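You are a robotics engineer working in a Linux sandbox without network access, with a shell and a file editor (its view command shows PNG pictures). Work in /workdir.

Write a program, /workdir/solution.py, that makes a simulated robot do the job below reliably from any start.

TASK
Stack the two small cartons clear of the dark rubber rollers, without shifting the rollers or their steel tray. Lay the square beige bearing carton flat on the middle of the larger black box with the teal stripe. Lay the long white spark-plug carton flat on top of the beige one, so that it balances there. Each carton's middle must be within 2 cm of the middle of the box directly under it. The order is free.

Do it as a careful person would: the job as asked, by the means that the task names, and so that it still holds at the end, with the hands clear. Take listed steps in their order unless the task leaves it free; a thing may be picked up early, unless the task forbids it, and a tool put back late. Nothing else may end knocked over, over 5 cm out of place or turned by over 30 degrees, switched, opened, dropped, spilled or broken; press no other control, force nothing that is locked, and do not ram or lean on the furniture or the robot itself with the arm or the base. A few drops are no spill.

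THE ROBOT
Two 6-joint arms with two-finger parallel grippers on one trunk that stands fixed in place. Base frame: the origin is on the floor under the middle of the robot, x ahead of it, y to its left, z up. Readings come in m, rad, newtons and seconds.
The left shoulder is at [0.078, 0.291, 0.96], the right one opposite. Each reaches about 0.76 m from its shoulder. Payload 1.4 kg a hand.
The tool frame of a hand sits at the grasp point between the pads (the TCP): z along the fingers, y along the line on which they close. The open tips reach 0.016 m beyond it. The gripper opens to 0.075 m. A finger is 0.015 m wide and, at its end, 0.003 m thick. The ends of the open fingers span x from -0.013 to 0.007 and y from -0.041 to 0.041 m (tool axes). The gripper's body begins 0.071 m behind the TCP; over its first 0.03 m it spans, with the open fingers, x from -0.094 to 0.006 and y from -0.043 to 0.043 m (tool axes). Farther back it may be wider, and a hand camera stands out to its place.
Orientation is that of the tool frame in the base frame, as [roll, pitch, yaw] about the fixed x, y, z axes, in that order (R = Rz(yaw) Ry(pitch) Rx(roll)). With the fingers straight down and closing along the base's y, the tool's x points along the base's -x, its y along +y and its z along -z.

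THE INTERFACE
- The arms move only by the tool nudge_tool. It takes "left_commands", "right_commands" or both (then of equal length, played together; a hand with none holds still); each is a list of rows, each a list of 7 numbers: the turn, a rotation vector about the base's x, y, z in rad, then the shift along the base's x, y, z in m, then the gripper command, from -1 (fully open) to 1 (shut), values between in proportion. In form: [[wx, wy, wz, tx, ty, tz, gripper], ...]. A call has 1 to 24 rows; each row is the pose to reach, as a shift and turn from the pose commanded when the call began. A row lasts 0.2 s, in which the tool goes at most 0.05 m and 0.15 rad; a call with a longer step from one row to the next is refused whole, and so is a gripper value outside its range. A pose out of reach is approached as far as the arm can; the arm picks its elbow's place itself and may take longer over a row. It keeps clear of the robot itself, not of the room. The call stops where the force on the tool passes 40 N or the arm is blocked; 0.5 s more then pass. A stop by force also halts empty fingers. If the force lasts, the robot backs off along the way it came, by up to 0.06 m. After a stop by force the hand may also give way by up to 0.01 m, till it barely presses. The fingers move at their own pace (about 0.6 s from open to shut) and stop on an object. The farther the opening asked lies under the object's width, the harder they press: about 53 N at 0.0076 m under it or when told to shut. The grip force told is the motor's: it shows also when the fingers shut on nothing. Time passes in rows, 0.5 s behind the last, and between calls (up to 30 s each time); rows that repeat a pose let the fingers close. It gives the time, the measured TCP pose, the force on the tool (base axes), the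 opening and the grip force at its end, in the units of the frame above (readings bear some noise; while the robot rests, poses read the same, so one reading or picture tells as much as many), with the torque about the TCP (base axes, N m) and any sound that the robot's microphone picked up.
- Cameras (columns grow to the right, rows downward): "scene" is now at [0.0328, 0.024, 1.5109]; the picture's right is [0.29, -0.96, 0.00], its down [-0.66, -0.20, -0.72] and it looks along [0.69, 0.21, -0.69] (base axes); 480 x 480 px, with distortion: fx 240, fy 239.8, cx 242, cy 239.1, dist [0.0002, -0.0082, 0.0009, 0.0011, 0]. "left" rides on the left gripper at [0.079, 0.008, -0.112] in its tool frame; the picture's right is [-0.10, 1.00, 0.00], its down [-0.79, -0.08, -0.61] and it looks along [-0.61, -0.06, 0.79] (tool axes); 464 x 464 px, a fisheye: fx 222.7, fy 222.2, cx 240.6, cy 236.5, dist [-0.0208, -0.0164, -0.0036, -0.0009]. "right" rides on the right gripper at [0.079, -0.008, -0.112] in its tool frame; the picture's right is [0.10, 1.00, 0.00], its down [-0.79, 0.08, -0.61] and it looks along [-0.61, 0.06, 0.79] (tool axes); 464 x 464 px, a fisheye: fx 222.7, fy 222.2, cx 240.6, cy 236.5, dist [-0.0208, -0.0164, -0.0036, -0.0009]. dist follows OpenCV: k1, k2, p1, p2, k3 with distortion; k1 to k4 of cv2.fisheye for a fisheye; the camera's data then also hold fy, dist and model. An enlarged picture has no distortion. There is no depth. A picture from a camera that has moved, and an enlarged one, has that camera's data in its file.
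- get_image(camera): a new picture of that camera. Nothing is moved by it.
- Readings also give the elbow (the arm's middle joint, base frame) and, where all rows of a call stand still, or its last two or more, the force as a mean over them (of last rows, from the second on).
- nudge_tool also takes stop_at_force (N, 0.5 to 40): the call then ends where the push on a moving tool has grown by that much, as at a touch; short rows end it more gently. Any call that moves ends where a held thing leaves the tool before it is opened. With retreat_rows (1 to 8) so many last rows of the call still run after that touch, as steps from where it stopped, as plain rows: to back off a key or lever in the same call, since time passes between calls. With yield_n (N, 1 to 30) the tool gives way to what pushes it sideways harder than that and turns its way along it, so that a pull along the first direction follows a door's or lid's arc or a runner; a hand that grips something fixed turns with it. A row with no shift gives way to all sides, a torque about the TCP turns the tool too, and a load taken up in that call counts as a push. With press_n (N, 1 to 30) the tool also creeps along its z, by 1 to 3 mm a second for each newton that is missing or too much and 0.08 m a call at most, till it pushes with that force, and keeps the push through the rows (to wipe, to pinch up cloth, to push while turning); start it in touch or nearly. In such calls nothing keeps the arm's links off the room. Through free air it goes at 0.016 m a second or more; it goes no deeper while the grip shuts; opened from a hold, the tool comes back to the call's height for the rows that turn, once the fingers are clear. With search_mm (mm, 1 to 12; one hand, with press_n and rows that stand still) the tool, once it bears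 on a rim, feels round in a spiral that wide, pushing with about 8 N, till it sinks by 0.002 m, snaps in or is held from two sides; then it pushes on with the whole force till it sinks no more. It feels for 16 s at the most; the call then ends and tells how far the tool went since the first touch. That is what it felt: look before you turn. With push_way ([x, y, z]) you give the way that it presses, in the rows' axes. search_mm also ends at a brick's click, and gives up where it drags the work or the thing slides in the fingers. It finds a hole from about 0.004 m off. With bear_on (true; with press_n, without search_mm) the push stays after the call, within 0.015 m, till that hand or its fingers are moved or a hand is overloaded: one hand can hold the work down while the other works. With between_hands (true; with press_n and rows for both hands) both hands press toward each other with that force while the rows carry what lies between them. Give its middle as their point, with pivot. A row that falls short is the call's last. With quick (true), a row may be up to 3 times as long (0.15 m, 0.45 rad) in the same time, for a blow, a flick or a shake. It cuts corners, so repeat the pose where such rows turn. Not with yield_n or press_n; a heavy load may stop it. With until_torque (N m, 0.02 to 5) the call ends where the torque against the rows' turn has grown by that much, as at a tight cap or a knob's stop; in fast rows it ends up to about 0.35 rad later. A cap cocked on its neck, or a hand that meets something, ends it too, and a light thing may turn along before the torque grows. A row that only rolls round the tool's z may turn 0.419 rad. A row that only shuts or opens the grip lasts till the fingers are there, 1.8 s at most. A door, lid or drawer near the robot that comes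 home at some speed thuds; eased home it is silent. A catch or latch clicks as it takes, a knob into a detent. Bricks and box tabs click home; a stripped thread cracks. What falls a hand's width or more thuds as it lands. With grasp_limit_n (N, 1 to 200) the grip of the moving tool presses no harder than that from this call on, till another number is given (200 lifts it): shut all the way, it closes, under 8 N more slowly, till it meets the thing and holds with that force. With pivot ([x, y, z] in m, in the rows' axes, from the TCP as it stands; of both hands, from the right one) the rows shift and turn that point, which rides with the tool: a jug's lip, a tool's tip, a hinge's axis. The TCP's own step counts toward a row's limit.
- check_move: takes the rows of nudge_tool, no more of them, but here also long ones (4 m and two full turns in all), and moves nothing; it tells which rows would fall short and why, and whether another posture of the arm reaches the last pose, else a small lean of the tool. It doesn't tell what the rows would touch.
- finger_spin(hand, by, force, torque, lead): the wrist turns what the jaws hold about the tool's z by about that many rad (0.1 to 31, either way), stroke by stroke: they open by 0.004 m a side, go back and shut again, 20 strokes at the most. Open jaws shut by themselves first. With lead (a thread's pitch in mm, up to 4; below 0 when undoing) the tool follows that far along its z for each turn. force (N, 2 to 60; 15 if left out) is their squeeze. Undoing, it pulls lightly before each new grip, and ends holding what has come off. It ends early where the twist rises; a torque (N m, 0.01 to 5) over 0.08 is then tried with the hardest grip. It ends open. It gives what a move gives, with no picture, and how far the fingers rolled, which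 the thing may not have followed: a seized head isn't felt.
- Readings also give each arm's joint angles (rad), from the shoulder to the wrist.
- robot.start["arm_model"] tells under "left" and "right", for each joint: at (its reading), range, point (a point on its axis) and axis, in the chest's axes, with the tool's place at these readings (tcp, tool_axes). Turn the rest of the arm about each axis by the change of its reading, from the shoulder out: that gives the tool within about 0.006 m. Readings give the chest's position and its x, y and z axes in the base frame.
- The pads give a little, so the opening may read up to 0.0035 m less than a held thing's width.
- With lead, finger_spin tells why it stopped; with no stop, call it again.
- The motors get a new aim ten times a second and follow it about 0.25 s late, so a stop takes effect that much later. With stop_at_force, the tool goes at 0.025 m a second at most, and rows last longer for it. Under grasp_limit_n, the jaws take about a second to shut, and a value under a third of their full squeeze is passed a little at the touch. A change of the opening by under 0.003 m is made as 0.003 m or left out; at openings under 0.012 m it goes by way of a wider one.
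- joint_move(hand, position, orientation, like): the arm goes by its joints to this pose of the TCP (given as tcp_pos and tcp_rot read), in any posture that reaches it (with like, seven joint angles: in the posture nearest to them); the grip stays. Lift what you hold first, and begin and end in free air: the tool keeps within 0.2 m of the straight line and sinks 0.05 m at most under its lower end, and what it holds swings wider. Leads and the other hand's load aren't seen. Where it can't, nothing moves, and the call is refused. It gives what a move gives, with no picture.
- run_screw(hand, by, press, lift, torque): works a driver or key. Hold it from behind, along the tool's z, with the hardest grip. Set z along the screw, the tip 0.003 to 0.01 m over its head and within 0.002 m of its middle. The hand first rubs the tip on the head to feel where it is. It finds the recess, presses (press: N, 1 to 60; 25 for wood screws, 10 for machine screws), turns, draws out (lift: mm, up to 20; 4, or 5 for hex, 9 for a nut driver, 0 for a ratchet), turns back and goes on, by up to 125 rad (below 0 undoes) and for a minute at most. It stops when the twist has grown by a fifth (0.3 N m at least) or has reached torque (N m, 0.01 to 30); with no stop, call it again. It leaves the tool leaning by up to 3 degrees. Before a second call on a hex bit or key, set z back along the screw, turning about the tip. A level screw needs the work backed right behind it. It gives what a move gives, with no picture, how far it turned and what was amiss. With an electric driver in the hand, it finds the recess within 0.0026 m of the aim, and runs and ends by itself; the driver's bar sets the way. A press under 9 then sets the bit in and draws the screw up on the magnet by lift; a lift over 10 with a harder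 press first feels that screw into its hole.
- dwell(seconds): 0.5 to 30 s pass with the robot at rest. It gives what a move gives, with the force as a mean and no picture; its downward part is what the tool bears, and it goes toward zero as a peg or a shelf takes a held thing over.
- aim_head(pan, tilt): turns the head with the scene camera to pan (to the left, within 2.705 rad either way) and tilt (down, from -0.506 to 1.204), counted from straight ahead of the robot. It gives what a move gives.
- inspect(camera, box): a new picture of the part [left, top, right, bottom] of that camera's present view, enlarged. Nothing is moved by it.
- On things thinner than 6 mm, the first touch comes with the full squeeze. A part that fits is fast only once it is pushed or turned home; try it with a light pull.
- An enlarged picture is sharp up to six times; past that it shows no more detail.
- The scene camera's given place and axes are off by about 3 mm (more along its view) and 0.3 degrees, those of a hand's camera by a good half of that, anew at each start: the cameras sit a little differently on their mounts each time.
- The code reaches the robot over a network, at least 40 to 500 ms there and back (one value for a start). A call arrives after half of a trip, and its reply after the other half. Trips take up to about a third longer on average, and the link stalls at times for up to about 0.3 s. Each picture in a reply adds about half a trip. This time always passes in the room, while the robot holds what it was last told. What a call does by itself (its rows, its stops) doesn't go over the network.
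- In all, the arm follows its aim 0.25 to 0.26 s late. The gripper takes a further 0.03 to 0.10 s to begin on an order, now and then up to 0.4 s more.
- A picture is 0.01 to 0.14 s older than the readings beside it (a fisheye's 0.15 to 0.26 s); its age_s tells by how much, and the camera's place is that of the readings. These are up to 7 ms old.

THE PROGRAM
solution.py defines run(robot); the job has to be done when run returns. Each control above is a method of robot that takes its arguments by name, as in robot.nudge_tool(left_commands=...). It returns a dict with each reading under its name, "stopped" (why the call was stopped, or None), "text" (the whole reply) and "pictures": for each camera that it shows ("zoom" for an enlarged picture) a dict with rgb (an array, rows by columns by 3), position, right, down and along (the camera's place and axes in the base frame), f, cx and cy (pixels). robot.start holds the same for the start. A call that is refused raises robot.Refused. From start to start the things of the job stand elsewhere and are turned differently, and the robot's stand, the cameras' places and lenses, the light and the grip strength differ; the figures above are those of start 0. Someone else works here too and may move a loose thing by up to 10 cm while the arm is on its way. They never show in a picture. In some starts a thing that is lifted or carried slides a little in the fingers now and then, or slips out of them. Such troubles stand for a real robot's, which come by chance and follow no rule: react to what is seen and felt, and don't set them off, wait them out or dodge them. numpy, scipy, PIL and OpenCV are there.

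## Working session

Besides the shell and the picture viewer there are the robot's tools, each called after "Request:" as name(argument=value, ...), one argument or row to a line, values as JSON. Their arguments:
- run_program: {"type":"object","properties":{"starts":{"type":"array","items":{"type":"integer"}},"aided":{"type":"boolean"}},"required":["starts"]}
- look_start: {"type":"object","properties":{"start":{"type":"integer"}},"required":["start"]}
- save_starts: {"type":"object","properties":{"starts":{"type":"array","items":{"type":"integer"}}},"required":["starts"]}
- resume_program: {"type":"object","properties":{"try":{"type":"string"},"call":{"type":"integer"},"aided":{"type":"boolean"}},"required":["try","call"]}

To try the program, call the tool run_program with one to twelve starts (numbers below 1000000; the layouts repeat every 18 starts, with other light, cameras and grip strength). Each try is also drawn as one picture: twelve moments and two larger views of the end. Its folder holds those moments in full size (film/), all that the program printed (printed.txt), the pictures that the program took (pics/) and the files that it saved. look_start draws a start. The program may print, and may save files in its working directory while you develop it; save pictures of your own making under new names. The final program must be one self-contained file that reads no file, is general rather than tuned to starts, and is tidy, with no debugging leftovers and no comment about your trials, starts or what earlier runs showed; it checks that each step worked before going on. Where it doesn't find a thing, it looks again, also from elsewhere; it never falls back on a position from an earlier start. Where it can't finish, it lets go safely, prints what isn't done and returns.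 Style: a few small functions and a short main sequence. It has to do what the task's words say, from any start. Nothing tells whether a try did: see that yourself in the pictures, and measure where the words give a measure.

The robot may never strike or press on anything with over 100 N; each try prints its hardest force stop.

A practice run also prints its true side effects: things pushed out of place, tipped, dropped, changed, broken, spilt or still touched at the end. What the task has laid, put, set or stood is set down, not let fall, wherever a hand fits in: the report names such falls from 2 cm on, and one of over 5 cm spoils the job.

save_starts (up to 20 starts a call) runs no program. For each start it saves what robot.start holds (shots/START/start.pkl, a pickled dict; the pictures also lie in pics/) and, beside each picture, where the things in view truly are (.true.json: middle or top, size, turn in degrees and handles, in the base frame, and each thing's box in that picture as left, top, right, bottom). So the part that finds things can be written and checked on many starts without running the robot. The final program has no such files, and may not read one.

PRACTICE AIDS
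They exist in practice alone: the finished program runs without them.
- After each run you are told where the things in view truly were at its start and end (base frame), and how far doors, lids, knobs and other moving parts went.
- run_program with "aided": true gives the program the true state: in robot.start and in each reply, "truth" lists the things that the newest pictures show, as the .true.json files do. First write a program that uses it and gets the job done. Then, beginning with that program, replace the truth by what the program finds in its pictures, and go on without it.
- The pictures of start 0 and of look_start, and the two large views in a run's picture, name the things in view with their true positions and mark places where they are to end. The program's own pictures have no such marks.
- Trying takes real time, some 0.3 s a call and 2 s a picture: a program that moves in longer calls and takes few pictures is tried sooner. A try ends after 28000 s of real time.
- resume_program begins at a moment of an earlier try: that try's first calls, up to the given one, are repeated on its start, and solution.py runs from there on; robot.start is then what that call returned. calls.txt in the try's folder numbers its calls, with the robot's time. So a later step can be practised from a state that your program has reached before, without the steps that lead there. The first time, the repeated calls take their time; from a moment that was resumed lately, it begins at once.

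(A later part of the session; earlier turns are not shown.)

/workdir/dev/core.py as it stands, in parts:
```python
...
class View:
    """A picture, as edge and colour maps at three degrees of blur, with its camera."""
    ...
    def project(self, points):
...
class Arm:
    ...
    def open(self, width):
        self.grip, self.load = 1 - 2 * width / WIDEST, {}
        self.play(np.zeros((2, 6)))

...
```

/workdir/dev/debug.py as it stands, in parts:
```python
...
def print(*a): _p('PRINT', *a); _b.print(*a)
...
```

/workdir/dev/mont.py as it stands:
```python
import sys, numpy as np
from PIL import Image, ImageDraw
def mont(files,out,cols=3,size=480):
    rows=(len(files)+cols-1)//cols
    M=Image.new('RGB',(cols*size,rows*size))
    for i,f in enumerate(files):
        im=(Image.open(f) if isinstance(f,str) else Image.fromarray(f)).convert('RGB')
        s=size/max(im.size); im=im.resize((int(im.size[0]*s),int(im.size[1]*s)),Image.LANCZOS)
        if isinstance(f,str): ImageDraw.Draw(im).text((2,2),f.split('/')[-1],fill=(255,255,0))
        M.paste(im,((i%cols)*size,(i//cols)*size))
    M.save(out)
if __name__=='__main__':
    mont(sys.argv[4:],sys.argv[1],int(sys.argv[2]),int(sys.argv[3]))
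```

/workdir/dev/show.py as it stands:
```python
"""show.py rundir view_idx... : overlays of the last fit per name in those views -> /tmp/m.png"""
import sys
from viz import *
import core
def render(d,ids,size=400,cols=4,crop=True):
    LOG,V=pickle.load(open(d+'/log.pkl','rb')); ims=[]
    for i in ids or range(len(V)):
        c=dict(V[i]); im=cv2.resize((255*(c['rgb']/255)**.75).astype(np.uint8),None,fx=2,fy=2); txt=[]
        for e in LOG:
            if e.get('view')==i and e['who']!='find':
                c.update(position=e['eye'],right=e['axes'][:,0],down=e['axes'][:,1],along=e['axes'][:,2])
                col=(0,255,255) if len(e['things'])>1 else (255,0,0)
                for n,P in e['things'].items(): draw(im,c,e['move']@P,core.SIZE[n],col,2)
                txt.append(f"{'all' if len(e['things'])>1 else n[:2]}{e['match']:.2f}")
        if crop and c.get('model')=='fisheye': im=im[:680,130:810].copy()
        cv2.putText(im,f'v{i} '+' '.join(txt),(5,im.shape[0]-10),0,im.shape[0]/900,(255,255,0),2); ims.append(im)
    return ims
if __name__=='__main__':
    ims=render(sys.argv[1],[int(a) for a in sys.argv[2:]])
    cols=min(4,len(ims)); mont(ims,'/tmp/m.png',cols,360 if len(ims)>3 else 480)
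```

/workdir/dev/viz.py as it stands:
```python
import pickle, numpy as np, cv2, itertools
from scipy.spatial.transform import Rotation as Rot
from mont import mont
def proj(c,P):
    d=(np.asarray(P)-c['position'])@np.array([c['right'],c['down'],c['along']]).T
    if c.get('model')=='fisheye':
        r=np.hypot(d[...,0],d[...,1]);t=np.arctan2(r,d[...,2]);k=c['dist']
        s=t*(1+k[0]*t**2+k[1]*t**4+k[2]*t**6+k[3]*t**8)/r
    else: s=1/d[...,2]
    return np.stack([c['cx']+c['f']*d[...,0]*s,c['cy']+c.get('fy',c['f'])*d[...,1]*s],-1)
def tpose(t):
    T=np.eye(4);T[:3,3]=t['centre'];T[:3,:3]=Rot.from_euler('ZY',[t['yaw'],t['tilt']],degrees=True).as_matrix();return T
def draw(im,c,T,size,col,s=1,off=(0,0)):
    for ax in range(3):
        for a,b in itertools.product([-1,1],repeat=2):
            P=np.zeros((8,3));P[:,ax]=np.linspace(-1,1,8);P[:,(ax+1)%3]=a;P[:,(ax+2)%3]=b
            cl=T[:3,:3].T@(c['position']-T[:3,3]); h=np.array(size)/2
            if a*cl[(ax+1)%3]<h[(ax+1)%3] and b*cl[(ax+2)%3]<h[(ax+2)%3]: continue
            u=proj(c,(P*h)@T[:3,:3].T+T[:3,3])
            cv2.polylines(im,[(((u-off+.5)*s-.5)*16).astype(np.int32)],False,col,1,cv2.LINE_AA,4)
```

Request:
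run_program(
  starts=[1,2,3,22,47,60],
  aided=true,
)

```text
start 1: the program ran to its end; ended at 139 s after 79 calls; force stops 0; side effects: none; picture: runs/007_start1/film.png
truly, at the start (base frame, m): bearing box middle [0.643, 0.028, 0.842], turned 0.0 degrees; brake shoe box middle [0.616, 0.183, 0.82], turned -116.0 degrees; spark plug box middle [0.537, 0.01, 0.85], turned 0.0 degrees; blast air valve middle [0.338, 0.48, 0.935], turned to -0.0 degrees (shut 0.0, open 90.0); handlebar grip middle [0.57, -0.027, 0.819], turned 0.0 degrees; handlebar grip middle [0.57, 0.01, 0.819], turned 0.0 degrees; steel parts tray middle [0.57, 0.01, 0.812], turned 0.0 degrees; handlebar grip middle [0.57, 0.047, 0.819], turned 0.0 degrees
truly, at the end (base frame, m): bearing box middle [0.618, 0.186, 0.85], turned -8.0 degrees; brake shoe box middle [0.616, 0.183, 0.82], turned -116.0 degrees; spark plug box middle [0.616, 0.188, 0.874], turned -10.0 degrees; blast air valve middle [0.338, 0.48, 0.935], turned to -0.0 degrees (shut 0.0, open 90.0)
truly, parts that move: blast air valve turns from 0 (shut) to 90 (open) degrees: -0 at the start, -0 to -0 on the way, -0 at the end; filter press door turns from 0 (shut) to 110 (open) degrees: 0 at the start, 0 to 0 on the way, 0 at the end; filter press key slides from 0 (shut) to 4 (open) mm: -0 at the start, -0 to -0 on the way, -0 at the end; filter press ram slides from 0 (shut) to 155 (open) mm: 0 at the start, 0 to 0 on the way, 0 at the end; waste oil bucket handle turns from 93 (shut) to -93 (open) degrees: 93 at the start, 93 to 93 on the way, 93 at the end
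Both cartons are stacked on the black box.

start 2: the program ran to its end; ended at 233 s after 162 calls; force stops 0; side effects: none; picture: runs/007_start2/film.png
truly, at the start (base frame, m): bearing box middle [0.643, -0.072, 0.842], turned 0.0 degrees; brake shoe box middle [0.596, 0.163, 0.82], turned 75.0 degrees; spark plug box middle [0.537, -0.09, 0.85], turned 0.0 degrees; blast air valve middle [0.338, 0.38, 0.935], turned to -0.0 degrees (shut 0.0, open 90.0); handlebar grip middle [0.57, -0.053, 0.819], turned 0.0 degrees; handlebar grip middle [0.57, -0.09, 0.819], turned 0.0 degrees; steel parts tray middle [0.57, -0.09, 0.812], turned 0.0 degrees; handlebar grip middle [0.57, -0.127, 0.819], turned 0.0 degrees; filter press door middle [0.724, 0.037, 0.934], turned to 0.0 degrees (shut 0.0, open 110.0)
truly, at the end (base frame, m): bearing box middle [0.594, 0.164, 0.85], turned 41.0 degrees; brake shoe box middle [0.596, 0.163, 0.82], turned 75.0 degrees; spark plug box middle [0.591, 0.165, 0.874], turned 10.0 degrees; handlebar grip middle [0.57, -0.127, 0.819], turned 0.0 degrees
truly, parts that move: blast air valve turns from 0 (shut) to 90 (open) degrees: -0 at the start, -0 to -0 on the way, -0 at the end; filter press door turns from 0 (shut) to 110 (open) degrees: 0 at the start, 0 to 0 on the way, 0 at the end; filter press key slides from 0 (shut) to 4 (open) mm: -0 at the start, -0 to -0 on the way, -0 at the end; filter press ram slides from 0 (shut) to 155 (open) mm: 0 at the start, 0 to 0 on the way, 0 at the end; waste oil bucket handle turns from 93 (shut) to -93 (open) degrees: 93 at the start, 93 to 93 on the way, 93 at the end
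Both cartons are stacked on the black box.

start 3: the program ran to its end; ended at 181 s after 120 calls; force stops 0; side effects: none; picture: runs/007_start3/film.png
truly, at the start (base frame, m): bearing box middle [0.693, -0.072, 0.842], turned 0.0 degrees; brake shoe box middle [0.583, 0.162, 0.82], turned 91.0 degrees; spark plug box middle [0.587, -0.09, 0.85], turned 0.0 degrees; blast air valve middle [0.388, 0.38, 0.935], turned to -0.0 degrees (shut 0.0, open 90.0); handlebar grip middle [0.62, -0.127, 0.819], turned 0.0 degrees; handlebar grip middle [0.62, -0.09, 0.819], turned 0.0 degrees; steel parts tray middle [0.62, -0.09, 0.812], turned 0.0 degrees; handlebar grip middle [0.62, -0.053, 0.819], turned 0.0 degrees
truly, at the end (base frame, m): bearing box middle [0.581, 0.16, 0.85], turned 31.0 degrees; brake shoe box middle [0.583, 0.162, 0.82], turned 91.0 degrees; spark plug box middle [0.581, 0.161, 0.874], turned 40.0 degrees; blast air valve middle [0.388, 0.38, 0.935], turned to -0.0 degrees (shut 0.0, open 90.0)
truly, parts that move: blast air valve turns from 0 (shut) to 90 (open) degrees: -0 at the start, -0 to -0 on the way, -0 at the end; filter press door turns from 0 (shut) to 110 (open) degrees: 0 at the start, 0 to 0 on the way, 0 at the end; filter press key slides from 0 (shut) to 4 (open) mm: -0 at the start, -0 to -0 on the way, -0 at the end; filter press ram slides from 0 (shut) to 155 (open) mm: 0 at the start, 0 to 0 on the way, 0 at the end; waste oil bucket handle turns from 93 (shut) to -93 (open) degrees: 93 at the start, 93 to 93 on the way, 93 at the end
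Both cartons are stacked on the black box.

start 22: the program ran to its end; ended at 117 s after 81 calls; force stops 0; side effects: none; picture: runs/007_start22/film.png
truly, at the start (base frame, m): bearing box middle [0.643, -0.022, 0.842], turned 0.0 degrees; brake shoe box middle [0.583, 0.169, 0.82], turned 71.0 degrees; spark plug box middle [0.537, -0.04, 0.85], turned 0.0 degrees; blast air valve middle [0.338, 0.43, 0.935], turned to -0.0 degrees (shut 0.0, open 90.0); handlebar grip middle [0.57, -0.077, 0.819], turned 0.0 degrees; handlebar grip middle [0.57, -0.04, 0.819], turned 0.0 degrees; steel parts tray middle [0.57, -0.04, 0.812], turned 0.0 degrees; handlebar grip middle [0.57, -0.003, 0.819], turned 0.0 degrees; filter press door middle [0.724, 0.087, 0.934], turned to 0.0 degrees (shut 0.0, open 110.0)
truly, at the end (base frame, m): bearing box middle [0.585, 0.171, 0.85], turned -8.0 degrees; brake shoe box middle [0.583, 0.169, 0.82], turned 71.0 degrees; spark plug box middle [0.585, 0.174, 0.874], turned -9.0 degrees
truly, parts that move: blast air valve turns from 0 (shut) to 90 (open) degrees: -0 at the start, -0 to -0 on the way, -0 at the end; filter press door turns from 0 (shut) to 110 (open) degrees: 0 at the start, 0 to 0 on the way, 0 at the end; filter press key slides from 0 (shut) to 4 (open) mm: -0 at the start, -0 to -0 on the way, -0 at the end; filter press ram slides from 0 (shut) to 155 (open) mm: 0 at the start, 0 to 0 on the way, 0 at the end; waste oil bucket handle turns from 93 (shut) to -93 (open) degrees: 93 at the start, 93 to 93 on the way, 93 at the end
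Both cartons are stacked on the black box.

start 47: the program ran to its end; ended at 327 s after 199 calls; force stops 0; side effects: spark plug box on the floor; spark plug box was dropped, not set down; picture: runs/007_start47/film.png
truly, at the start (base frame, m): bearing box middle [0.643, -0.072, 0.842], turned 0.0 degrees; brake shoe box middle [0.546, 0.092, 0.82], turned 138.0 degrees; spark plug box middle [0.537, -0.09, 0.85], turned 0.0 degrees; blast air valve middle [0.338, 0.38, 0.935], turned to -0.0 degrees (shut 0.0, open 90.0); handlebar grip middle [0.57, -0.127, 0.819], turned 0.0 degrees; handlebar grip middle [0.57, -0.09, 0.819], turned 0.0 degrees; steel parts tray middle [0.57, -0.09, 0.812], turned 0.0 degrees; handlebar grip middle [0.57, -0.053, 0.819], turned 0.0 degrees; filter press door middle [0.724, 0.037, 0.934], turned to 0.0 degrees (shut 0.0, open 110.0)
truly, at the end (base frame, m): bearing box middle [0.546, 0.09, 0.85], turned 31.0 degrees; brake shoe box middle [0.546, 0.092, 0.82], turned 138.0 degrees; spark plug box middle [0.28, -0.384, 0.014], turned 150.0 degrees; blast air valve middle [0.338, 0.38, 0.935], turned to -0.0 degrees (shut 0.0, open 90.0); handlebar grip middle [0.574, -0.129, 0.819], turned 0.0 degrees
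truly, parts that move: blast air valve turns from 0 (shut) to 90 (open) degrees: -0 at the start, -0 to -0 on the way, -0 at the end; filter press door turns from 0 (shut) to 110 (open) degrees: 0 at the start, 0 to 0 on the way, 0 at the end; filter press key slides from 0 (shut) to 4 (open) mm: -0 at the start, -0 to -0 on the way, -0 at the end; filter press ram slides from 0 (shut) to 155 (open) mm: 0 at the start, 0 to 0 on the way, 0 at the end; waste oil bucket handle turns from 93 (shut) to -93 (open) degrees: 93 at the start, 93 to 93 on the way, 93 at the end
Looking again: the right arm was stopped: stopped in row 6 (right hand): the held thing left the tool; the commanded pose is now the measured one.
Looking again: the right arm was stopped: stopped in row 9 (right hand): the held thing left the tool; the commanded pose is now the measured one.
Looking again: no hand can get at the next carton.
Looking again: no hand can get at the next carton.
Looking again: no hand can get at the next carton.
Looking again: no hand can get at the next carton.
Looking again: no hand can get at the next carton.
Looking again: not found: white.
Not done: the white carton does not lie on the middle of the beige box.

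start 60: the program ran to its end; ended at 460 s after 278 calls; force stops 2, the hardest at 40 N; side effects: none; picture: runs/007_start60/film.png
truly, at the start (base frame, m): bearing box middle [0.693, -0.072, 0.842], turned 0.0 degrees; brake shoe box middle [0.626, 0.066, 0.82], turned -91.0 degrees; spark plug box middle [0.587, -0.09, 0.85], turned 0.0 degrees; blast air valve middle [0.388, 0.38, 0.935], turned to -0.0 degrees (shut 0.0, open 90.0); handlebar grip middle [0.62, -0.053, 0.819], turned 0.0 degrees; handlebar grip middle [0.62, -0.127, 0.819], turned 0.0 degrees; handlebar grip middle [0.62, -0.09, 0.819], turned 0.0 degrees; steel parts tray middle [0.62, -0.09, 0.812], turned 0.0 degrees
truly, at the end (base frame, m): bearing box middle [0.755, -0.068, 0.827], turned 7.0 degrees; brake shoe box middle [0.626, 0.066, 0.82], turned -91.0 degrees; spark plug box middle [0.537, -0.088, 0.829], turned 21.0 degrees; blast air valve middle [0.388, 0.38, 0.935], turned to -0.0 degrees (shut 0.0, open 90.0)
truly, parts that move: blast air valve turns from 0 (shut) to 90 (open) degrees: -0 at the start, -0 to -0 on the way, -0 at the end; filter press door turns from 0 (shut) to 110 (open) degrees: 0 at the start, 0 to 0 on the way, 0 at the end; filter press key slides from 0 (shut) to 4 (open) mm: -0 at the start, -0 to -0 on the way, -0 at the end; filter press ram slides from 0 (shut) to 155 (open) mm: 0 at the start, 0 to 0 on the way, 0 at the end; waste oil bucket handle turns from 93 (shut) to -93 (open) degrees: 93 at the start, 93 to 93 on the way, 93 at the end
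Looking again: the right arm was stopped: stopped in row 2 (right hand): the force on the tool passed its limit at 40 N (the readings are from after the stop); the commanded pose is now the measured one.
Looking again: the right arm was stopped: stopped in row 3 (right hand): the arm was blocked (hand on something outside); the commanded pose is now the measured one.
Looking again: the right arm was stopped: stopped in row 2 (right hand): the arm was blocked (hand on something outside); the commanded pose is now the measured one.
Looking again: the right arm was stopped: stopped in row 2 (right hand): the force on the tool passed its limit at 40 N (the readings are from after the stop); the commanded pose is now the measured one.
Looking again: the right arm was stopped: stopped in row 7 (right hand): the held thing left the tool; the commanded pose is now the measured one.
Looking again: the right arm was stopped: stopped in row 5 (right hand): the held thing left the tool; the commanded pose is now the measured one.
Not done: the beige carton does not lie on the middle of the black box.
Not done: the white carton does not lie on the middle of the beige box.
```

```bash
cd /workdir; cat > dev/tr.sh <<'E'
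#!/bin/bash
# tr.sh rundir from to : condensed trace
grep -v ' find \| settle \| park to' $1/trace.txt | sed -n "${2:-1},${3:-999}p" | sed 's/  */ /g; s/\[ /[/g; s/\. / /g; s/\.\]/]/g; s/stopped in row//; s/the commanded pose is now the measured one//' | cut -c1-200
E
chmod +x dev/tr.sh; dev/tr.sh runs/007_start47 1 105
```

```text
WORLD press [812 42.7 930 ] 0 tray [642 46 812.5] 0 black [546.1 94.5 820 ] 0 beige [651.1 -71.1 835 ] 19 white [560.8 -93.3 820.6] 5
STEP ('right', 'beige', array([546.1, 94.5, 840 ])) black left err [0 0 0] [0 0 0] right err [0 0 0] [0 0 0]
 11s #6 r pick to [330 -170 1000] hd 14 tl 29 x1 off [-4.6 -0.9 -3.7] 1.1 w 74.9 F [0 -1.4 -0.3]
 14s #7 r pick to [607.2 -70.5 960 ] hd -1 tl 47 x1 off [2.1 1 5.5] 0.7 w 74.9 F [-10.8 -6.1 -3.3]
 truth beari [643 -72 842] 0/20 brake [546 92 820] 138/0 spark [537 -90 850] 0/0
 v2 locate all 0.47 d [-5.8 4.9 6.3] [0.7 -0.8 -4.7]
 v2 locate beige 0.68 d [0.3 -6 -15.9] [0.1 0.1 1 ]
 20s #11 r pick to [628.4 -70.7 899.6] hd -1 tl 47 x3 off [0.1 -0.1 -3.2] 0.4 w 74.9 F [-0.7 -0.8 -0.5]
 truth beari [643 -72 842] 0/20 brake [546 92 820] 138/0 spark [537 -90 850] 0/0
 v3 locate beige 0.67 d [-0.1 -0.5 -1.2] [-1.3 0.5 -0.1]
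 24s #15 r pick to [638.9 -70.9 869.6] hd -1 tl 47 x3 off [0.4 0.1 -5.3] 0.4 w 74.9 F [-9.2 -4.2 -1.5]
 truth beari [643 -72 842] 0/20 brake [546 92 820] 138/0 spark [537 -90 850] 0/0
 v4 locate beige 0.59 d [0.1 0.8 0.8] [0.5 -0.1 0.5]
 28s #19 r pick to [647.6 -71 844.6] hd -1 tl 47 x3 off [-0.6 0.1 2.2] 0.2 w 74.9 F [-7.4 -3.1 2.6]
 truth beari [644 -72 842] 0/20 brake [546 92 820] 138/0 spark [537 -90 849] 0/0
 v5 locate beige 0.48 d [-3.1 1.2 2.5] [-0 -2.1 -0.5]
 32s #23 r pick to [647.6 -71 844.6] hd -1 tl 47 x3 off [0.3 4.1 5.4] 0.8 w 74.9 F [-8.5 -1.1 6.4]
 truth beari [644 -72 842] 0/20 brake [546 92 820] 138/0 spark [538 -88 849] 0/10
 v6 locate beige 0.47 d [-1.6 -0 3.1] [-0.3 -0.8 -0.9]
 35s #27 r pick to [647.6 -71 844.6] hd -1 tl 47 x3 off [1.4 3.5 6.3] 0.7 w 74.9 F [-5.3 2.7 12.3]
 truth beari [647 -73 841] 0/20 brake [546 92 820] 138/0 spark [543 -90 849] 1/11
 v7 locate beige 0.48 d [-1.1 -1.8 2.3] [-0.3 -0.4 -0.3]
 shut 0.0547 13.2
 42s #31 r carry to [632.7 -66.1 897.5] hd -1 tl 47 x2 off [-11.5 -18.7 -22.7] 4.9 w 54.7 F [2.2 0.5 -1.9]
 45s #32 r carry to [526.9 83.4 902.9] hd 30 tl 66 x1 off [0.7 -0.8 -1 ] 0.7 w 54.7 F [4.1 4.1 -1.5]
 truth beari [533 79 886] 36/2 brake [546 92 820] 138/0 spark [543 -92 850] 6/0
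 v8 check_hold beige 0.72 d [8.4 -3.7 2.1] [-1.8 0.7 0.6]
 v8 locate all 0.40 d [2.3 1.1 1.9] [2.1 2.4 2.7]
 v8 locate black 0.58 d [-0.4 0.1 0 ] [-0.2 0.4 -0.3]
 48s #35 r lay to [527.6 88.7 906.3] hd 29 tl 67 x2 off [-0.5 0 2.6] 0.3 w 54.7 F [-3.6 -2.7 0.3]
 truth beari [533 87 891] 32/3 brake [546 92 820] 138/0 spark [543 -92 850] 6/0
 v9 check_hold beige 0.66 d [0.2 0.3 1 ] [-0.2 1.3 -0.2]
 v9 locate all 0.42 d [1.4 0 -0.1] [0.3 -0.1 0.4]
 v9 locate black 0.61 d [-0.5 -0.1 -0.1] [-0.3 0.4 -0.2]
 52s #38 r lay to [533.7 91.7 884.9] hd 28 tl 68 x2 off [1.8 2.4 4.2] 0.8 w 54.7 F [-0.9 -1.6 1.1]
 truth beari [540 94 871] 32/1 brake [546 92 820] 138/0 spark [543 -92 850] 6/0
 v10 check_hold beige 0.73 d [0.4 -0.3 0.2] [-0.2 1.1 0.2]
 v10 locate all 0.37 d [0.9 -2.9 2.4] [0.3 0.8 1.1]
 v10 locate black 0.54 d [-0.9 0.3 -2.9] [-0.6 -1 -0.9]
 55s #41 r lay to [539 94.9 872.3] hd 28 tl 69 x2 off [0.1 -1.1 -0.1] 0.3 w 54.7 F [-0.7 0.7 1.9]
 STOPPED  3 (right hand): the force on the tool changed by as much as was asked; the commanded pose now lies on the row's line, as far along as the tool got
 sink [0.5 -0.7 -4.5] F [-0.7 0.7 1.9] [-0.7 0.7 -0.6]
 59s #44 r lay to [525.1 85.1 918.5] hd 28 tl 69 x1 off [4.5 1.2 -2.3] 0.5 w 74.6 F [4.5 3.6 -1.7]
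WORLD press [812 42.7 930 ] 0 tray [574.9 -91.8 812.5] 0 black [545.7 94.5 820 ] 0 beige [545.5 91.9 850 ] 0 white [543.5 -90.3 850 ] 0
STEP ('right', 'white', array([545.5, 91.9, 860 ])) beige left err [0 0 0] [0 0 0] right err [8.1 3.8 0.7] [-1.1 0.8 2.3]
 72s #51 r pick to [330 -170 1000] hd 14 tl 29 x1 off [-7.2 -4 -1.9] 1.2 w 57.0 F [-0.2 -0.8 -0.7]
 75s #52 r pick to [503.8 -94.2 960.3] hd 6 tl 45 x1 off [1.2 -3 -0.2] 0.3 w 57.0 F [-1 -1.7 -0.4]
 truth beari [546 90 850] 31/0 brake [546 92 820] 138/0 spark [543 -92 850] 6/0
 v13 locate all 0.56 d [4.1 1.2 -0.3] [-0.1 -0 -0.5]
 v13 locate white 0.84 d [-2.7 -0 -2.7] [-0 1.9 -0.3]
 80s #56 r pick to [519.5 -92.7 915.3] hd 6 tl 45 x3 off [1.7 1.5 0.8] 0.5 w 57.0 F [-2.1 -0.6 1.2]
 truth beari [546 90 850] 31/0 brake [546 92 820] 138/0 spark [543 -92 850] 6/0
 v14 locate white 0.80 d [2 -1.3 0.3] [0.6 -0.5 0.3]
 84s #60 r pick to [529.9 -91.7 885.3] hd 6 tl 45 x3 off [-0 -0.5 -1.8] 0.2 w 57.0 F [1 1.3 0.9]
 truth beari [546 90 850] 31/0 brake [546 92 820] 138/0 spark [543 -92 850] 6/0
 v15 locate white 0.73 d [1.1 0.4 0.1] [-0.1 -0.8 -0 ]
 87s #63 r pick to [538.6 -90.8 860.3] hd 6 tl 45 x2 off [-0.2 -0.2 -0.3] 0.3 w 57.0 F [4.3 2.8 0.6]
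 truth beari [546 90 850] 31/0 brake [546 92 820] 138/0 spark [543 -92 850] 6/0
 v16 locate white 0.69 d [0.2 0.3 0.5] [0.3 -0.4 0.3]
 shut 0.0275 12.5
 94s #67 r carry to [522.3 -93.3 904.1] hd 6 tl 45 x2 off [-1.4 -2.2 -1.3] 0.7 w 27.5 F [-0.6 -0.2 -2.2]
 STOPPED  6 (right hand): the held thing left the tool; 
 97s #68 r carry to [529.6 78.6 929.3] hd 40 tl 45 x1 off [0.9 -73.9 6 ] 15.4 w 0.0 F [2.6 1.8 0.9]
PRINT Looking again: the right arm was stopped:  6 (right hand): the held thing left the tool; .
WORLD press [812 42.7 930 ] 0 tray [574.9 -91.7 812.5] 0 black [545.7 94.5 820 ] 0 beige [545.5 91.9 850 ] 0 white [538 -54.7 850 ] 0
STEP ('right', 'white', array([545.5, 91.9, 860 ])) beige left err [0 0 0] [0 0 0] right err [3.4 3.1 2.9] [-1.8 0.5 2.5]
 111s #76 r pick to [330 -170 1000] hd 14 tl 29 x1 off [-2.7 -2.5 -2.9] 1.6 w 56.3 F [-1.8 -2.3 -2.8]
 114s #77 r pick to [500.1 -67.2 960.3] hd 18 tl 45 x1 off [-1 0.2 0.7] 0.8 w 56.3 F [-3.7 -2.5 -0.9]
 truth beari [546 90 850] 31/0 brake [546 92 820] 138/0 spark [537 -57 850] 18/0
 v19 locate all 0.55 d [-1 1.2 2.1] [-0.6 -0.3 -0.4]
 v19 locate white 0.85 d [-2.1 -0 -2.4] [0.1 1.5 -0.2]
 116s #79 r pick to [515 -62.3 915.3] hd 18 tl 45 x1 off [-0.9 0.1 0.6] 0.7 w 56.3 F [-4.8 -1.9 0.2]
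 truth beari [546 90 850] 31/0 brake [546 92 820] 138/0 spark [537 -57 850] 18/0
 v20 locate white 0.83 d [1 -2.1 -0.1] [0.2 -0.3 0.5]
 120s #83 r pick to [525 -59 885.3] hd 18 tl 45 x3 off [0.6 0 -1.2] 0.2 w 56.3 F [1.4 0 0.2]
 truth beari [546 90 850] 31/0 brake [546 92 820] 138/0 spark [537 -57 850] 18/0
 v21 locate white 0.79 d [1.3 0.9 0.6] [-0.1 -0.4 -0.2]
 125s #87 r pick to [533.3 -56.3 860.3] hd 18 tl 45 x3 off [-0.1 0.1 -1.3] 0.1 w 56.3 F [-5 -1.3 -0.3]
 truth beari [546 90 850] 31/0 brake [546 92 820] 138/0 spark [537 -57 850] 18/0
 v22 locate white 0.73 d [-0.3 -0.1 1.2] [0.6 -0.6 -0.4]
 shut 0.0275 14.3
 131s #91 r carry to [517.5 -61.7 904.5] hd 18 tl 44 x2 off [-2.4 -2.2 -2.9] 0.8 w 27.5 F [6 2.8 -1.2]
 STOPPED  9 (right hand): the held thing left the tool; 
 heard: thud
 134s #92 r carry to [529.6 78.6 929.3] hd 40 tl 45 x1 off [2.1 -0.8 16.3] 2.2 w 10.9 F [2.8 2.9 -0.4]
PRINT Looking again: the right arm was stopped:  9 (right hand): the held thing left the tool; .
 159s #106 l survey to [330 130 1000] hd -14 tl 29 x1 off [-5 2.9 -3.1] 1.4 w 74.9 F [-2.9 1.7 -2.8]
 161s #107 l survey to [518 0.7 1000 ] hd -0 tl 25 x1 off [-31.6 17.2 0.5] 3.5 w 74.9 F [0 0.1 -0.8]
 truth beari [546 90 850] 31/0 brake [546 92 820] 138/0 spark [280 -384 14] 150/180
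 v29 locate all 0.54 d [26.1 27.4 30.8] [-5.4 9.4 0.9]
WORLD press [812 42.7 930 ] 0 tray [574.9 -91.7 812.5] 0 black [545.7 94.5 820 ] 0 beige [545.5 91.9 850 ] 0 white [765.9 -390 845.6] 25
STEP None table left err [-20.9 -23.8 -37.2] [5.4 -9.4 -0.9] right err [4.4 3.3 1.5] [-2.1 0.7 3.2]
PRINT Looking again: no hand can get at the next carton.
 184s #120 l survey to [330 130 1000] hd -14 tl 29 x1 off [-3.7 5 3.1] 0.7 w 74.9 F [-2.4 2.1 -1.2]
 186s #121 l survey to [519.2 0.9 1000 ] hd -0 tl 25 x1 off [-36.4 25.1 0.4] 3.7 w 74.9 F [0.3 0.6 0.2]
 truth beari [546 90 850] 31/0 brake [546 92 820] 138/0 spark [280 -384 14] 150/180
 v36 locate all 0.54 d [-0.2 -7 4.4] [0.1 0.5 0.5]
WORLD press [813.2 42.9 930 ] 0 tray [575.1 -91.9 812.5] 0 black [545.9 94.2 820 ] 0 beige [545.7 91.8 850 ] 0 white [771.6 -398.2 827.3] 6
STEP None table left err [-19.9 -16.4 -40.8] [5.4 -9.9 -1.4] right err [4.4 3.3 1.5] [-2.1 0.7 3.2]
PRINT Looking again: no hand can get at the next carton.
 209s #134 l survey to [330 130 1000] hd -14 tl 29 x1 off [-3.1 2.8 3.3] 1.0 w 74.9 F [-2.3 2.6 -2 ]
 211s #135 l survey to [518.4 0.7 1000 ] hd -0 tl 25 x1 off [-36.9 28 -8 ] 3.7 w 74.9 F [-5.1 4.1 -1.7]
 truth beari [546 90 850] 31/0 brake [546 92 820] 138/0 spark [280 -384 14] 150/180
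 v43 locate all 0.53 d [-3.1 -0.1 -0.4] [-0.8 1.5 -0.1]
WORLD press [812.4 42.7 930 ] 0 tray [575.3 -91.8 812.5] 0 black [545.8 94.5 820 ] 0 beige [545.5 92.3 850 ] 0 white [770 -399.1 832.6] 12
```

```bash
cd /workdir; dev/tr.sh runs/007_start60 1 75; grep -h "STEP\|sink\|STOPPED" runs/007_start{1,2,3,22}/trace.txt | cut -c1-150
```

```text
WORLD press [855 35.4 930 ] 0 tray [683 42 812.5] 0 black [621.2 61.9 820 ] 0 beige [695.3 -75.5 834.7] 21 white [613.8 -97.5 814 ] 0
STEP ('right', 'beige', array([621.2, 61.9, 840 ])) black left err [0 0 0] [0 0 0] right err [0 0 0] [0 0 0]
 13s #6 r pick to [330 -170 1000] hd 14 tl 29 x1 off [-2.9 -2.2 -2.3] 0.7 w 74.9 F [-2.2 -2 -1.5]
 16s #7 r pick to [645 -78.8 960 ] hd 4 tl 51 x1 off [1.4 4 6.1] 1.2 w 74.9 F [-8.7 -3.9 -2.2]
 truth beari [693 -72 842] 0/20 brake [626 66 820] -91/0 spark [587 -90 850] 0/0
 v2 locate all 0.45 d [-12.1 6.8 -5.3] [-0.6 -1.9 3.2]
 v2 locate beige 0.68 d [1.2 -3.4 -5.8] [-0.7 -1 0.8]
 22s #11 r pick to [665.6 -74.1 900.7] hd -2 tl 52 x3 off [-1.3 -0.7 -7.9] 0.6 w 74.9 F [3.7 1.4 0.6]
 truth beari [693 -72 842] 0/20 brake [626 66 820] -91/0 spark [587 -90 850] 0/0
 v3 locate beige 0.61 d [0.3 2.8 -3.5] [-0.5 0.1 1.2]
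 27s #15 r pick to [676.1 -74.5 870.7] hd -2 tl 52 x3 off [0 1 1] 0.3 w 74.9 F [-4.8 -1.7 -0.1]
 truth beari [693 -72 842] 0/20 brake [626 66 820] -91/0 spark [587 -90 850] 0/0
 v4 locate beige 0.52 d [-2.7 -1.3 4.2] [0.1 -1.1 -0.1]
 32s #19 r pick to [684.9 -74.8 845.7] hd -2 tl 52 x3 off [1.8 0.9 0.9] 0.4 w 74.9 F [-1.3 -0.6 1 ]
 truth beari [694 -72 842] 0/20 brake [626 66 820] -91/0 spark [591 -90 850] -1/0
 v5 locate beige 0.48 d [-16 7.5 18.5] [2.2 -0.6 1.2]
 STOPPED  2 (right hand): the force on the tool passed its limit at 40 N (the readings are from after the stop); 
 38s #23 r pick to [684.9 -74.8 845.7] hd -2 tl 52 x3 off [-5.8 -3.1 -18 ] 2.2 w 74.9 F [2.7 0.9 0.7]
PRINT Looking again: the right arm was stopped:  2 (right hand): the force on the tool passed its limit at 40 N (the readings are from after the stop); .
WORLD press [855 35.2 930 ] 0 tray [708.1 45 812.5] 0 black [621.2 61.9 820 ] 0 beige [733.2 -71.8 821.6] 29 white [633 -97.8 814 ] 0
STEP ('right', 'white', array([545.8, -92.1, 800 ])) table left err [0 0 0] [0 0 0] right err [26.9 -15 -9.8] [-0.4 4.6 -6.1]
 53s #30 r pick to [330 -170 1000] hd 14 tl 29 x1 off [-4.9 -3 -3 ] 1.2 w 56.2 F [-1.3 -2.6 -2.3]
 56s #31 r pick to [580.8 -92.8 960 ] hd -5 tl 45 x1 off [1.9 5.6 7.5] 0.9 w 56.2 F [-7.2 -3.7 -2.1]
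 truth beari [739 -69 821] 0/27 brake [626 66 820] -91/0 spark [605 -91 850] -6/0
 v8 locate all 0.49 d [20.4 -6.2 -10.7] [-2.1 2.5 -2 ]
 v8 locate white 0.57 d [-6.9 -0.5 -0.4] [0.2 -1.2 0.8]
 63s #35 r pick to [609.5 -95.5 879.8] hd -5 tl 39 x3 off [-1 -1.1 -3.8] 0.7 w 56.2 F [-3.1 -1.1 -1.6]
 truth beari [739 -69 821] 0/27 brake [626 66 820] -91/0 spark [605 -91 850] -6/0
 v9 locate white 0.56 d [1.9 -5 -2.4] [-0.4 2.7 0.5]
 68s #39 r pick to [619.9 -96.5 849.8] hd -5 tl 39 x3 off [1.3 -0.1 0.8] 0.3 w 56.2 F [-2.5 -1.3 -0.2]
 truth beari [739 -69 821] 0/27 brake [626 66 820] -91/0 spark [605 -91 850] -6/0
 v10 locate white 0.58 d [-2.7 3.2 3.1] [0.2 -0.7 -0.5]
 73s #43 r pick to [628.6 -97.3 824.8] hd -5 tl 39 x3 off [11.2 2.4 18.2] 3.0 w 56.2 F [-8 -2.6 12.3]
 truth beari [746 -67 822] 1/28 brake [626 66 820] -91/0 spark [615 -90 850] -5/0
 v11 locate white 0.53 d [-4.4 0.3 4.2] [-0.2 2.9 -1.3]
 78s #47 r pick to [628.6 -97.3 824.8] hd -5 tl 39 x3 off [9.2 2.7 14.5] 2.3 w 56.2 F [-3 3.2 21.7]
 truth beari [746 -67 822] 1/28 brake [626 66 820] -91/0 spark [615 -90 850] -4/0
 v12 locate white 0.54 d [4.9 -0.7 2.4] [1 -0.9 1.9]
 STOPPED  3 (right hand): the arm was blocked (hand on something outside); 
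 82s #50 r pick to [628.6 -97.3 824.8] hd -5 tl 39 x2 off [13.6 2.8 28.4] 4.0 w 56.2 F [-15.1 -5.4 2.1]
PRINT Looking again: the right arm was stopped:  3 (right hand): the arm was blocked (hand on something outside); .
WORLD press [855.7 36.6 930 ] 0 tray [708.6 46.2 812.5] 0 black [621.1 61.8 820 ] 0 beige [742.6 -70 821.6] 30 white [644.7 -97 814 ] 0
STEP ('right', 'white', array([546.5, -90.6, 800 ])) table left err [0 0 0] [0 0 0] right err [15 -5.3 -5.3] [0.8 -0.7 -5.6]
 97s #57 r pick to [330 -170 1000] hd 14 tl 29 x1 off [-6.6 -2 -2 ] 1.0 w 56.2 F [-2.5 -2.7 -1.6]
 100s #58 r pick to [592.4 -93.1 960 ] hd -4 tl 45 x1 off [2.4 4.8 6.4] 1.5 w 56.2 F [-7.4 -3.8 -2.4]
 truth beari [747 -67 822] 1/28 brake [626 66 820] -91/0 spark [617 -90 850] -4/0
 v15 locate all 0.49 d [6.4 -2 -7.2] [-1.4 -2.4 -2 ]
 v15 locate white 0.54 d [-4.9 1.7 4.8] [0.7 1.1 -0.4]
 107s #62 r pick to [620.6 -95.2 879.3] hd -4 tl 45 x3 off [-1 -0.5 -6.4] 0.7 w 56.2 F [0.9 0.8 -0.7]
 truth beari [747 -67 822] 1/28 brake [626 66 820] -91/0 spark [617 -90 850] -4/0
 v16 locate white 0.60 d [-4 1.9 2.3] [0.3 -1 0.7]
 112s #66 r pick to [631.1 -96 849.3] hd -4 tl 45 x3 off [2.4 -0.1 2.1] 0.6 w 56.2 F [-0.5 0.6 1.8]
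 truth beari [747 -67 822] 1/28 brake [626 66 820] -91/0 spark [617 -90 850] -4/0
 v17 locate white 0.56 d [-4.1 -1.5 -13.1] [-0.6 2.4 -0.5]
 117s #70 r pick to [639.8 -96.7 824.3] hd -4 tl 45 x3 off [4.4 2.9 11.3] 1.4 w 56.2 F [2.5 3 9 ]
 truth beari [748 -67 822] 1/29 brake [626 66 820] -91/0 spark [618 -90 850] -4/0
 v18 locate white 0.57 d [4 0.2 0.1] [-0.6 -0.9 -0 ]
 122s #74 r pick to [639.8 -96.7 824.3] hd -4 tl 45 x3 off [12.7 0.1 10.7] 2.7 w 56.2 F [3.2 1.1 11 ]
 truth beari [752 -67 822] 2/30 brake [626 66 820] -91/0 spark [623 -90 850] -4/0
 v19 locate white 0.62 d [-2.9 5.7 -4.9] [0.5 -3.5 -0 ]
 STOPPED  2 (right hand): the arm was blocked (hand on something outside); 
 128s #78 r pick to [639.8 -96.7 824.3] hd -4 tl 45 x3 off [10.5 0.8 14 ] 3.6 w 56.2 F [-1.2 -0.8 1.8]
PRINT Looking again: the right arm was stopped:  2 (right hand): the arm was blocked (hand on something outside); .
WORLD press [855.8 36.7 930 ] 0 tray [708.2 46 812.5] 0 black [621.2 61.8 820 ] 0 beige [733.7 -69.3 826.1] 43 white [651.7 -97.5 814 ] 0
STEP ('right', 'white', array([546.6, -90.5, 800 ])) table left err [0 0 0] [0 0 0] right err [20.4 -12.3 12.4] [2 3.6 -3.3]
 143s #85 r pick to [330 -170 1000] hd 14 tl 29 x1 off [-6 -3.5 -3.8] 1.5 w 56.2 F [-1.1 -1.6 -0.3]
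 146s #86 r pick to [599.8 -94.1 960 ] hd -4 tl 42 x1 off [2.5 4.5 6.2] 1.3 w 56.2 F [-7.5 -3.6 -2.6]
 truth beari [752 -67 822] 2/30 brake [626 66 820] -91/0 spark [623 -90 850] -4/0
 v22 locate all 0.44 d [11.9 -8.1 10.2] [-0.1 1.8 0.3]
 v22 locate white 0.53 d [-3.1 1.2 -1.3] [0 0 -0.7]
 152s #89 r pick to [627.8 -95.9 879.6] hd -4 tl 42 x2 off [1 -0.5 -0 ] 0.1 w 56.2 F [5.2 2.1 0.8]
 truth beari [752 -67 822] 2/30 brake [626 66 820] -91/0 spark [623 -90 850] -4/0
 v23 locate white 0.61 d [0 2.9 -2.5] [0 -0.4 1.3]
 154s #91 r pick to [638.3 -96.6 849.6] hd -4 tl 42 x1 off [-0.9 -0.6 -0.2] 0.7 w 56.2 F [-0.3 -0.1 2.3]
 truth beari [752 -67 822] 2/30 brake [626 66 820] -91/0 spark [623 -90 850] -4/0
STEP ('left', 'beige', array([620. , 182.3, 840. ])) black left err [0. 0. 0.] [0. 0. 0.] right err [0. 0. 0.] [0. 0. 0.]
  STOPPED stopped in row 4 (left hand): the force on the tool changed by as much as was asked; the commanded pose now lies on the row's line, as far a
  sink [ 0.5 -0.4  0. ] F [-3.4  1.6  2. ] [0.1 0.3 0.2]
STEP ('left', 'white', array([621.6, 184.6, 860. ])) beige left err [-0.6  2.2  5.2] [0.8 0.  1.6] right err [0. 0. 0.] [0. 0. 0.]
  STOPPED stopped in row 6 (left hand): the force on the tool changed by as much as was asked; the commanded pose now lies on the row's line, as far a
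  sink [-1.1  0.  -5.9] F [-5.9  1.  -1.7] [-2.6  2.  -0.3]
STEP ('right', 'beige', array([601.9, 160.6, 840. ])) black left err [0. 0. 0.] [0. 0. 0.] right err [0. 0. 0.] [0. 0. 0.]
  STOPPED stopped in row 3 (right hand): the force on the tool changed by as much as was asked; the commanded pose now lies on the row's line, as far 
  sink [-0.3  0.2 -3.2] F [-0.8 -1.   0.9] [-3.8 -2.3 -0.6]
STEP ('left', 'white', array([599.6, 162. , 860. ])) beige left err [0. 0. 0.] [0. 0. 0.] right err [12.6 -9.7  8.3] [1.3 2.3 1.6]
  STOPPED stopped in row 4 (left hand): the force on the tool changed by as much as was asked; the commanded pose now lies on the row's line, as far a
  sink [ 1.2  0.5 -0.2] F [-3.1  0.8  0.3] [0.2 0.2 0. ]
STEP ('left', 'white', array([508.9,  50.4, 800. ])) table left err [ 5.1 -1.   6.2] [-2.5  0.3  5.9] right err [12.6 -9.7  8.3] [1.3 2.3 1.6]
  STOPPED stopped in row 7 (left hand): the force on the tool changed by as much as was asked; the commanded pose now lies on the row's line, as far a
  sink [ 3.3 -1.3 -4.2] F [-2.3  1.7  1.3] [-1.3  0.8  0.4]
STEP ('left', 'white', array([599.6, 162. , 860. ])) beige left err [-2.3  4.3  8.3] [-3.1  0.7  5.5] right err [12.6 -9.7  8.3] [1.3 2.3 1.6]
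  STOPPED stopped in row 7 (left hand): the force on the tool changed by as much as was asked; the commanded pose now lies on the row's line, as far a
  sink [-2.4  0.7 -7.8] F [-1.8  0.9 -0.9] [-4.1  1.4 -0.6]
STEP ('right', 'white', array([ 558.1, -249. ,  800. ])) table left err [0. 0. 0.] [0. 0. 0.] right err [0. 0. 0.] [0. 0. 0.]
  STOPPED stopped in row 5 (right hand): the force on the tool changed by as much as was asked; the commanded pose now lies on the row's line, as far 
  sink [ 0.2 -0.1 -4.7] F [-4.4 -0.9  0. ] [ 0.5  0.5 -0.6]
STEP ('right', 'beige', array([589. , 160.8, 840. ])) black left err [0. 0. 0.] [0. 0. 0.] right err [ 0.4 -8.8  2.8] [-1.5  0.2  5.5]
  STOPPED stopped in row 2 (right hand): the force on the tool changed by as much as was asked; the commanded pose now lies on the row's line, as far 
  sink [-1.6  0.4 -4.1] F [-2.8 -2.2  0.8] [-0.2  1.1 -1.2]
STEP ('right', 'white', array([587.3, 158.8, 860. ])) beige left err [0. 0. 0.] [0. 0. 0.] right err [ 6.7 -5.3  4.1] [-0.6  0.7  4.2]
  STOPPED stopped in row 4 (right hand): the force on the tool changed by as much as was asked; the commanded pose now lies on the row's line, as far 
  sink [-0.3 -0.3 -1.1] F [-3.9 -3.4  0.2] [ 3.8  2.4 -0.1]
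STEP ('left', 'beige', array([587.4, 171.8, 840. ])) black left err [0. 0. 0.] [0. 0. 0.] right err [0. 0. 0.] [0. 0. 0.]
  STOPPED stopped in row 5 (left hand): the force on the tool changed by as much as was asked; the commanded pose now lies on the row's line, as far a
  sink [ 2.4  0.2 -0.6] F [-4.   2.5  0.5] [-1.2  1.3 -1.1]
STEP ('left', 'white', array([589.1, 174. , 860. ])) beige left err [-3.8  1.4 -1. ] [ 0.1 -1.1 -4.2] right err [0. 0. 0.] [0. 0. 0.]
  STOPPED stopped in row 3 (left hand): the force on the tool changed by as much as was asked; the commanded pose now lies on the row's line, as far a
  sink [-0.9  0.4 -0.8] F [-0.6 -0.3 -1.4] [-0.4 -0.2 -0.5]
```

```bash
cd /workdir/dev; python3 - <<'E'
from show import *
ims=render('../runs/007_start47',[1,16,22])+render('../runs/007_start60',[1,5])+render('../runs/007_start2',[1])
mont(ims,'/tmp/m.png',3,480)
E
grep -h "find tray" ../runs/007_*/trace.txt | awk '{print $4,$5,$6,$7}' | sort | uniq -c | sort -k2 | awk '{printf "%s | ", $0}' | sed 's/  */ /g'; ls ../runs/007_start47/film; cat ../runs/007_start47/calls.txt | sed -n 88,94p | cut -c1-250
```

```text
 1 0.55 [574.7 -92.9 812.5] | 1 0.55 [576. -90.7 812.5] | 1 0.55 [707.7 44. 812.5] | 1 0.56 [574.1 10.3 812.5] | 2 0.56 [574.1 10.4 812.5] | 1 0.56 [574.3 -91.9 812.5] | 1 0.56 [574.4 -88.6 812.5] | 1 0.56 [574.6 -92.2 812.5] | 1 0.56 [574.6 -92.5 812.5] | 1 0.56 [574.6 -92.6 812.5] | 1 0.56 [574.9 -90.4 812.5] | 1 0.56 [574.9 -90.6 812.5] | 1 0.56 [574.9 -91.7 812.5] | 1 0.56 [575.1 -91. 812.5] | 1 0.56 [575.7 -90.9 812.5] | 3 0.56 [576. -93.6 812.5] | 2 0.56 [707.8 43.5 812.5] | 1 0.57 [574.5 -88.5 812.5] | 1 0.57 [574.6 -92.1 812.5] | 1 0.57 [575.8 -90.8 812.5] | 1 0.57 [576. -93.6 812.5] | 1 0.57 [708.2 46. 812.5] | 1 0.57 [709. 44.5 812.5] | 1 0.58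 [574.6 -91.4 812.5] | 1 0.58 [574.9 -91.8 812.5] | 2 0.58 [708.4 45.3 812.5] | 1 0.58 [708.6 46.2 812.5] | 1 0.58 [708.8 45.3 812.5] | 1 0.59 [574.9 -91.7 812.5] | 1 0.59 [575.1 -91.9 812.5] | 2 0.59 [575.2 -91.6 812.5] | 1 0.59 [575.3 -91.8 812.5] | 1 0.59 [575.4 -90.7 812.5] | 1 0.59 [576. -93.6 812.5] | 1 0.59 [642. 46. 812.5] | 1 0.60 [626.5 -93.1 812.5] | 1 0.60 [626.5 -93.2 812.5] | 1 0.60 [708.1 45. 812.5] | 1 0.61 [573.6 -38. 812.5] | 1 0.61 [573.6 -38.1 812.5] | 2 0.61 [626.4 -92.8 812.5] | 1 0.63 [573.5 -38. 812.5] | 1 0.68 [683. 42. 812.5] | 00_0s.png
01_28s.png
02_51s.png
03_84s.png
04_118s.png
05_143s.png
06_179s.png
07_204s.png
08_244s.png
09_279s.png
10_304s.png
11_327s.png
88 124.8 s get_image
89 128.5 s nudge_tool
90 130.1 s nudge_tool
91 131.2 s nudge_tool
92 134.2 s nudge_tool
93 135.6 s nudge_tool
94 136.7 s nudge_tool
```

View /tmp/m.png

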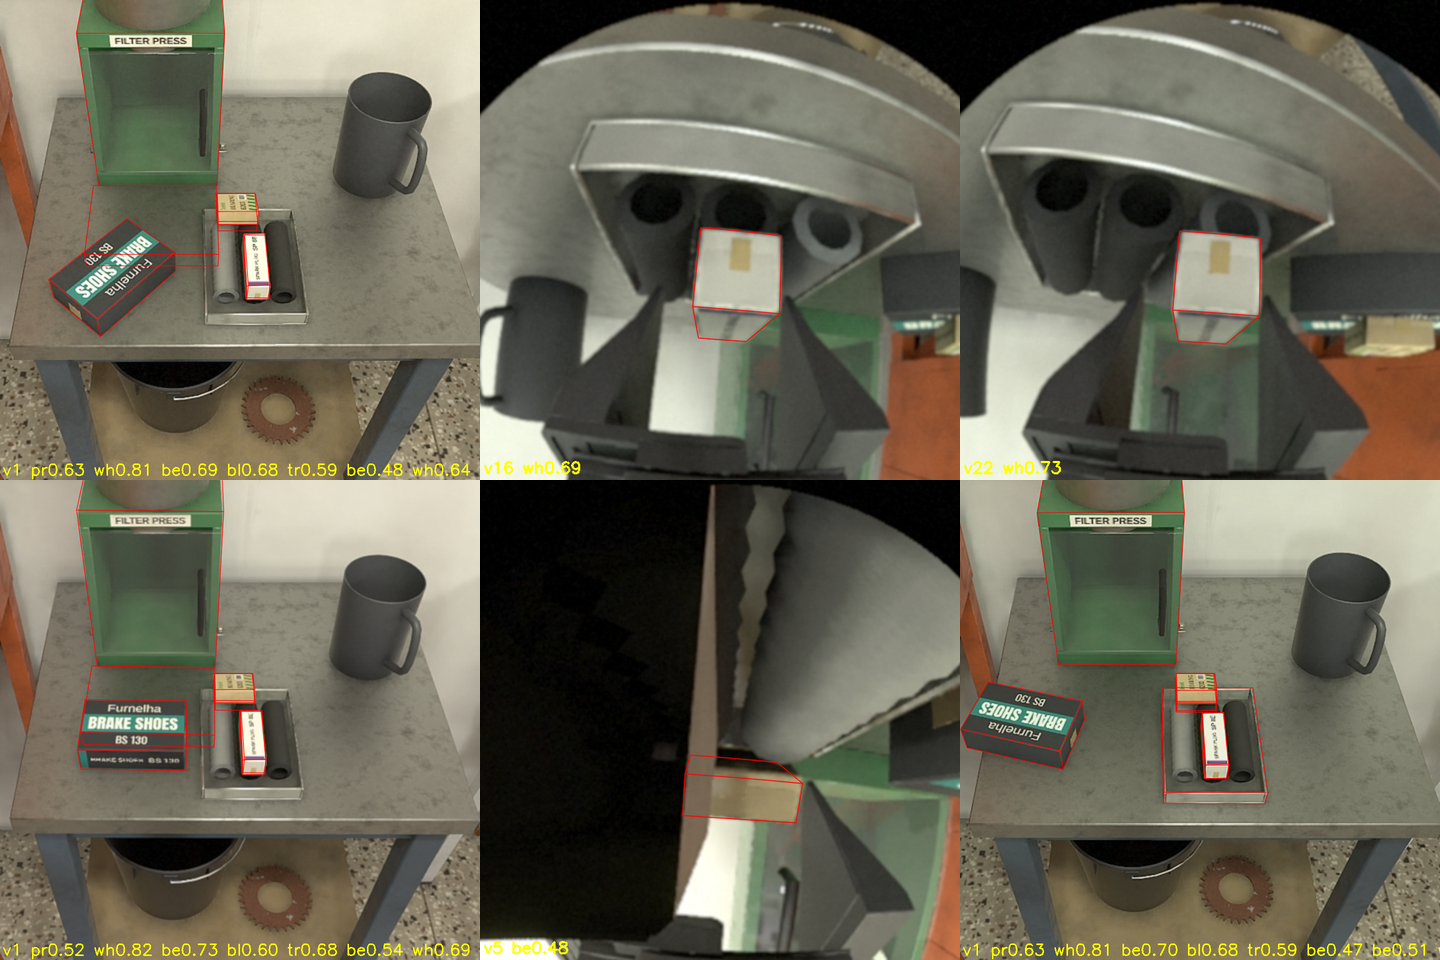

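```bash
cd /workdir/dev; cat > mkzoom.py <<'E'
"""collect head zoom views from debug logs -> /tmp/zooms.pkl  [(run, idx, camera, truth_list_or_None)]"""
import pickle,glob,os
out=[]
for f in sorted(glob.glob('/workdir/runs/0*/log.pkl')):
    if '/004_' in f: continue
    LOG,V=pickle.load(open(f,'rb')); run=f.split('/')[-2]
    idx=sorted({e['view'] for e in LOG if e['kind']=='find' and 'tray' in e['things'] and V[e['view']].get('model')!='fisheye'})
    truths=[e['reply'].get('truth') for e in LOG if e['kind']=='call' and e['name']=='inspect']
    for k,i in enumerate(idx[:5]): out.append((run,i,V[i],truths[k] if k<len(truths) else None))
pickle.dump(out,open('/tmp/zooms.pkl','wb')); print(len(out))
E
python3 mkzoom.py; python3 - <<'E'
import pickle,cv2,numpy as np,sys
sys.path.insert(0,'/workdir/dev')
from core import *
from mont import mont
Z=pickle.load(open('/tmp/zooms.pkl','rb')); ims=[]
seen=set()
for run,i,c,t in Z:
    if not t or run in seen and i<15: continue
    seen.add(run)
    tr=[x for x in t if 'tray' in x['name']][0]; v=View(c); u=v.project(np.array(tr['centre'])).astype(int)
    ims.append(cv2.resize(c['rgb'][u[1]-80:u[1]+80,u[0]-80:u[0]+80],None,fx=2.4,fy=2.4,interpolation=cv2.INTER_CUBIC))
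print(len(ims)); mont(ims[::3][:8],'/tmp/m.png',4,384)
E
```

```text
Traceback (most recent call last):
  File "/workdir/dev/mkzoom.py", line 6, in <module>
    LOG,V=pickle.load(open(f,'rb')); run=f.split('/')[-2]
    ^^^^^
ValueError: too many values to unpack (expected 2)
Traceback (most recent call last):
  File "<stdin>", line 5, in <module>
FileNotFoundError: [Errno 2] No such file or directory: '/tmp/zooms.pkl'
```

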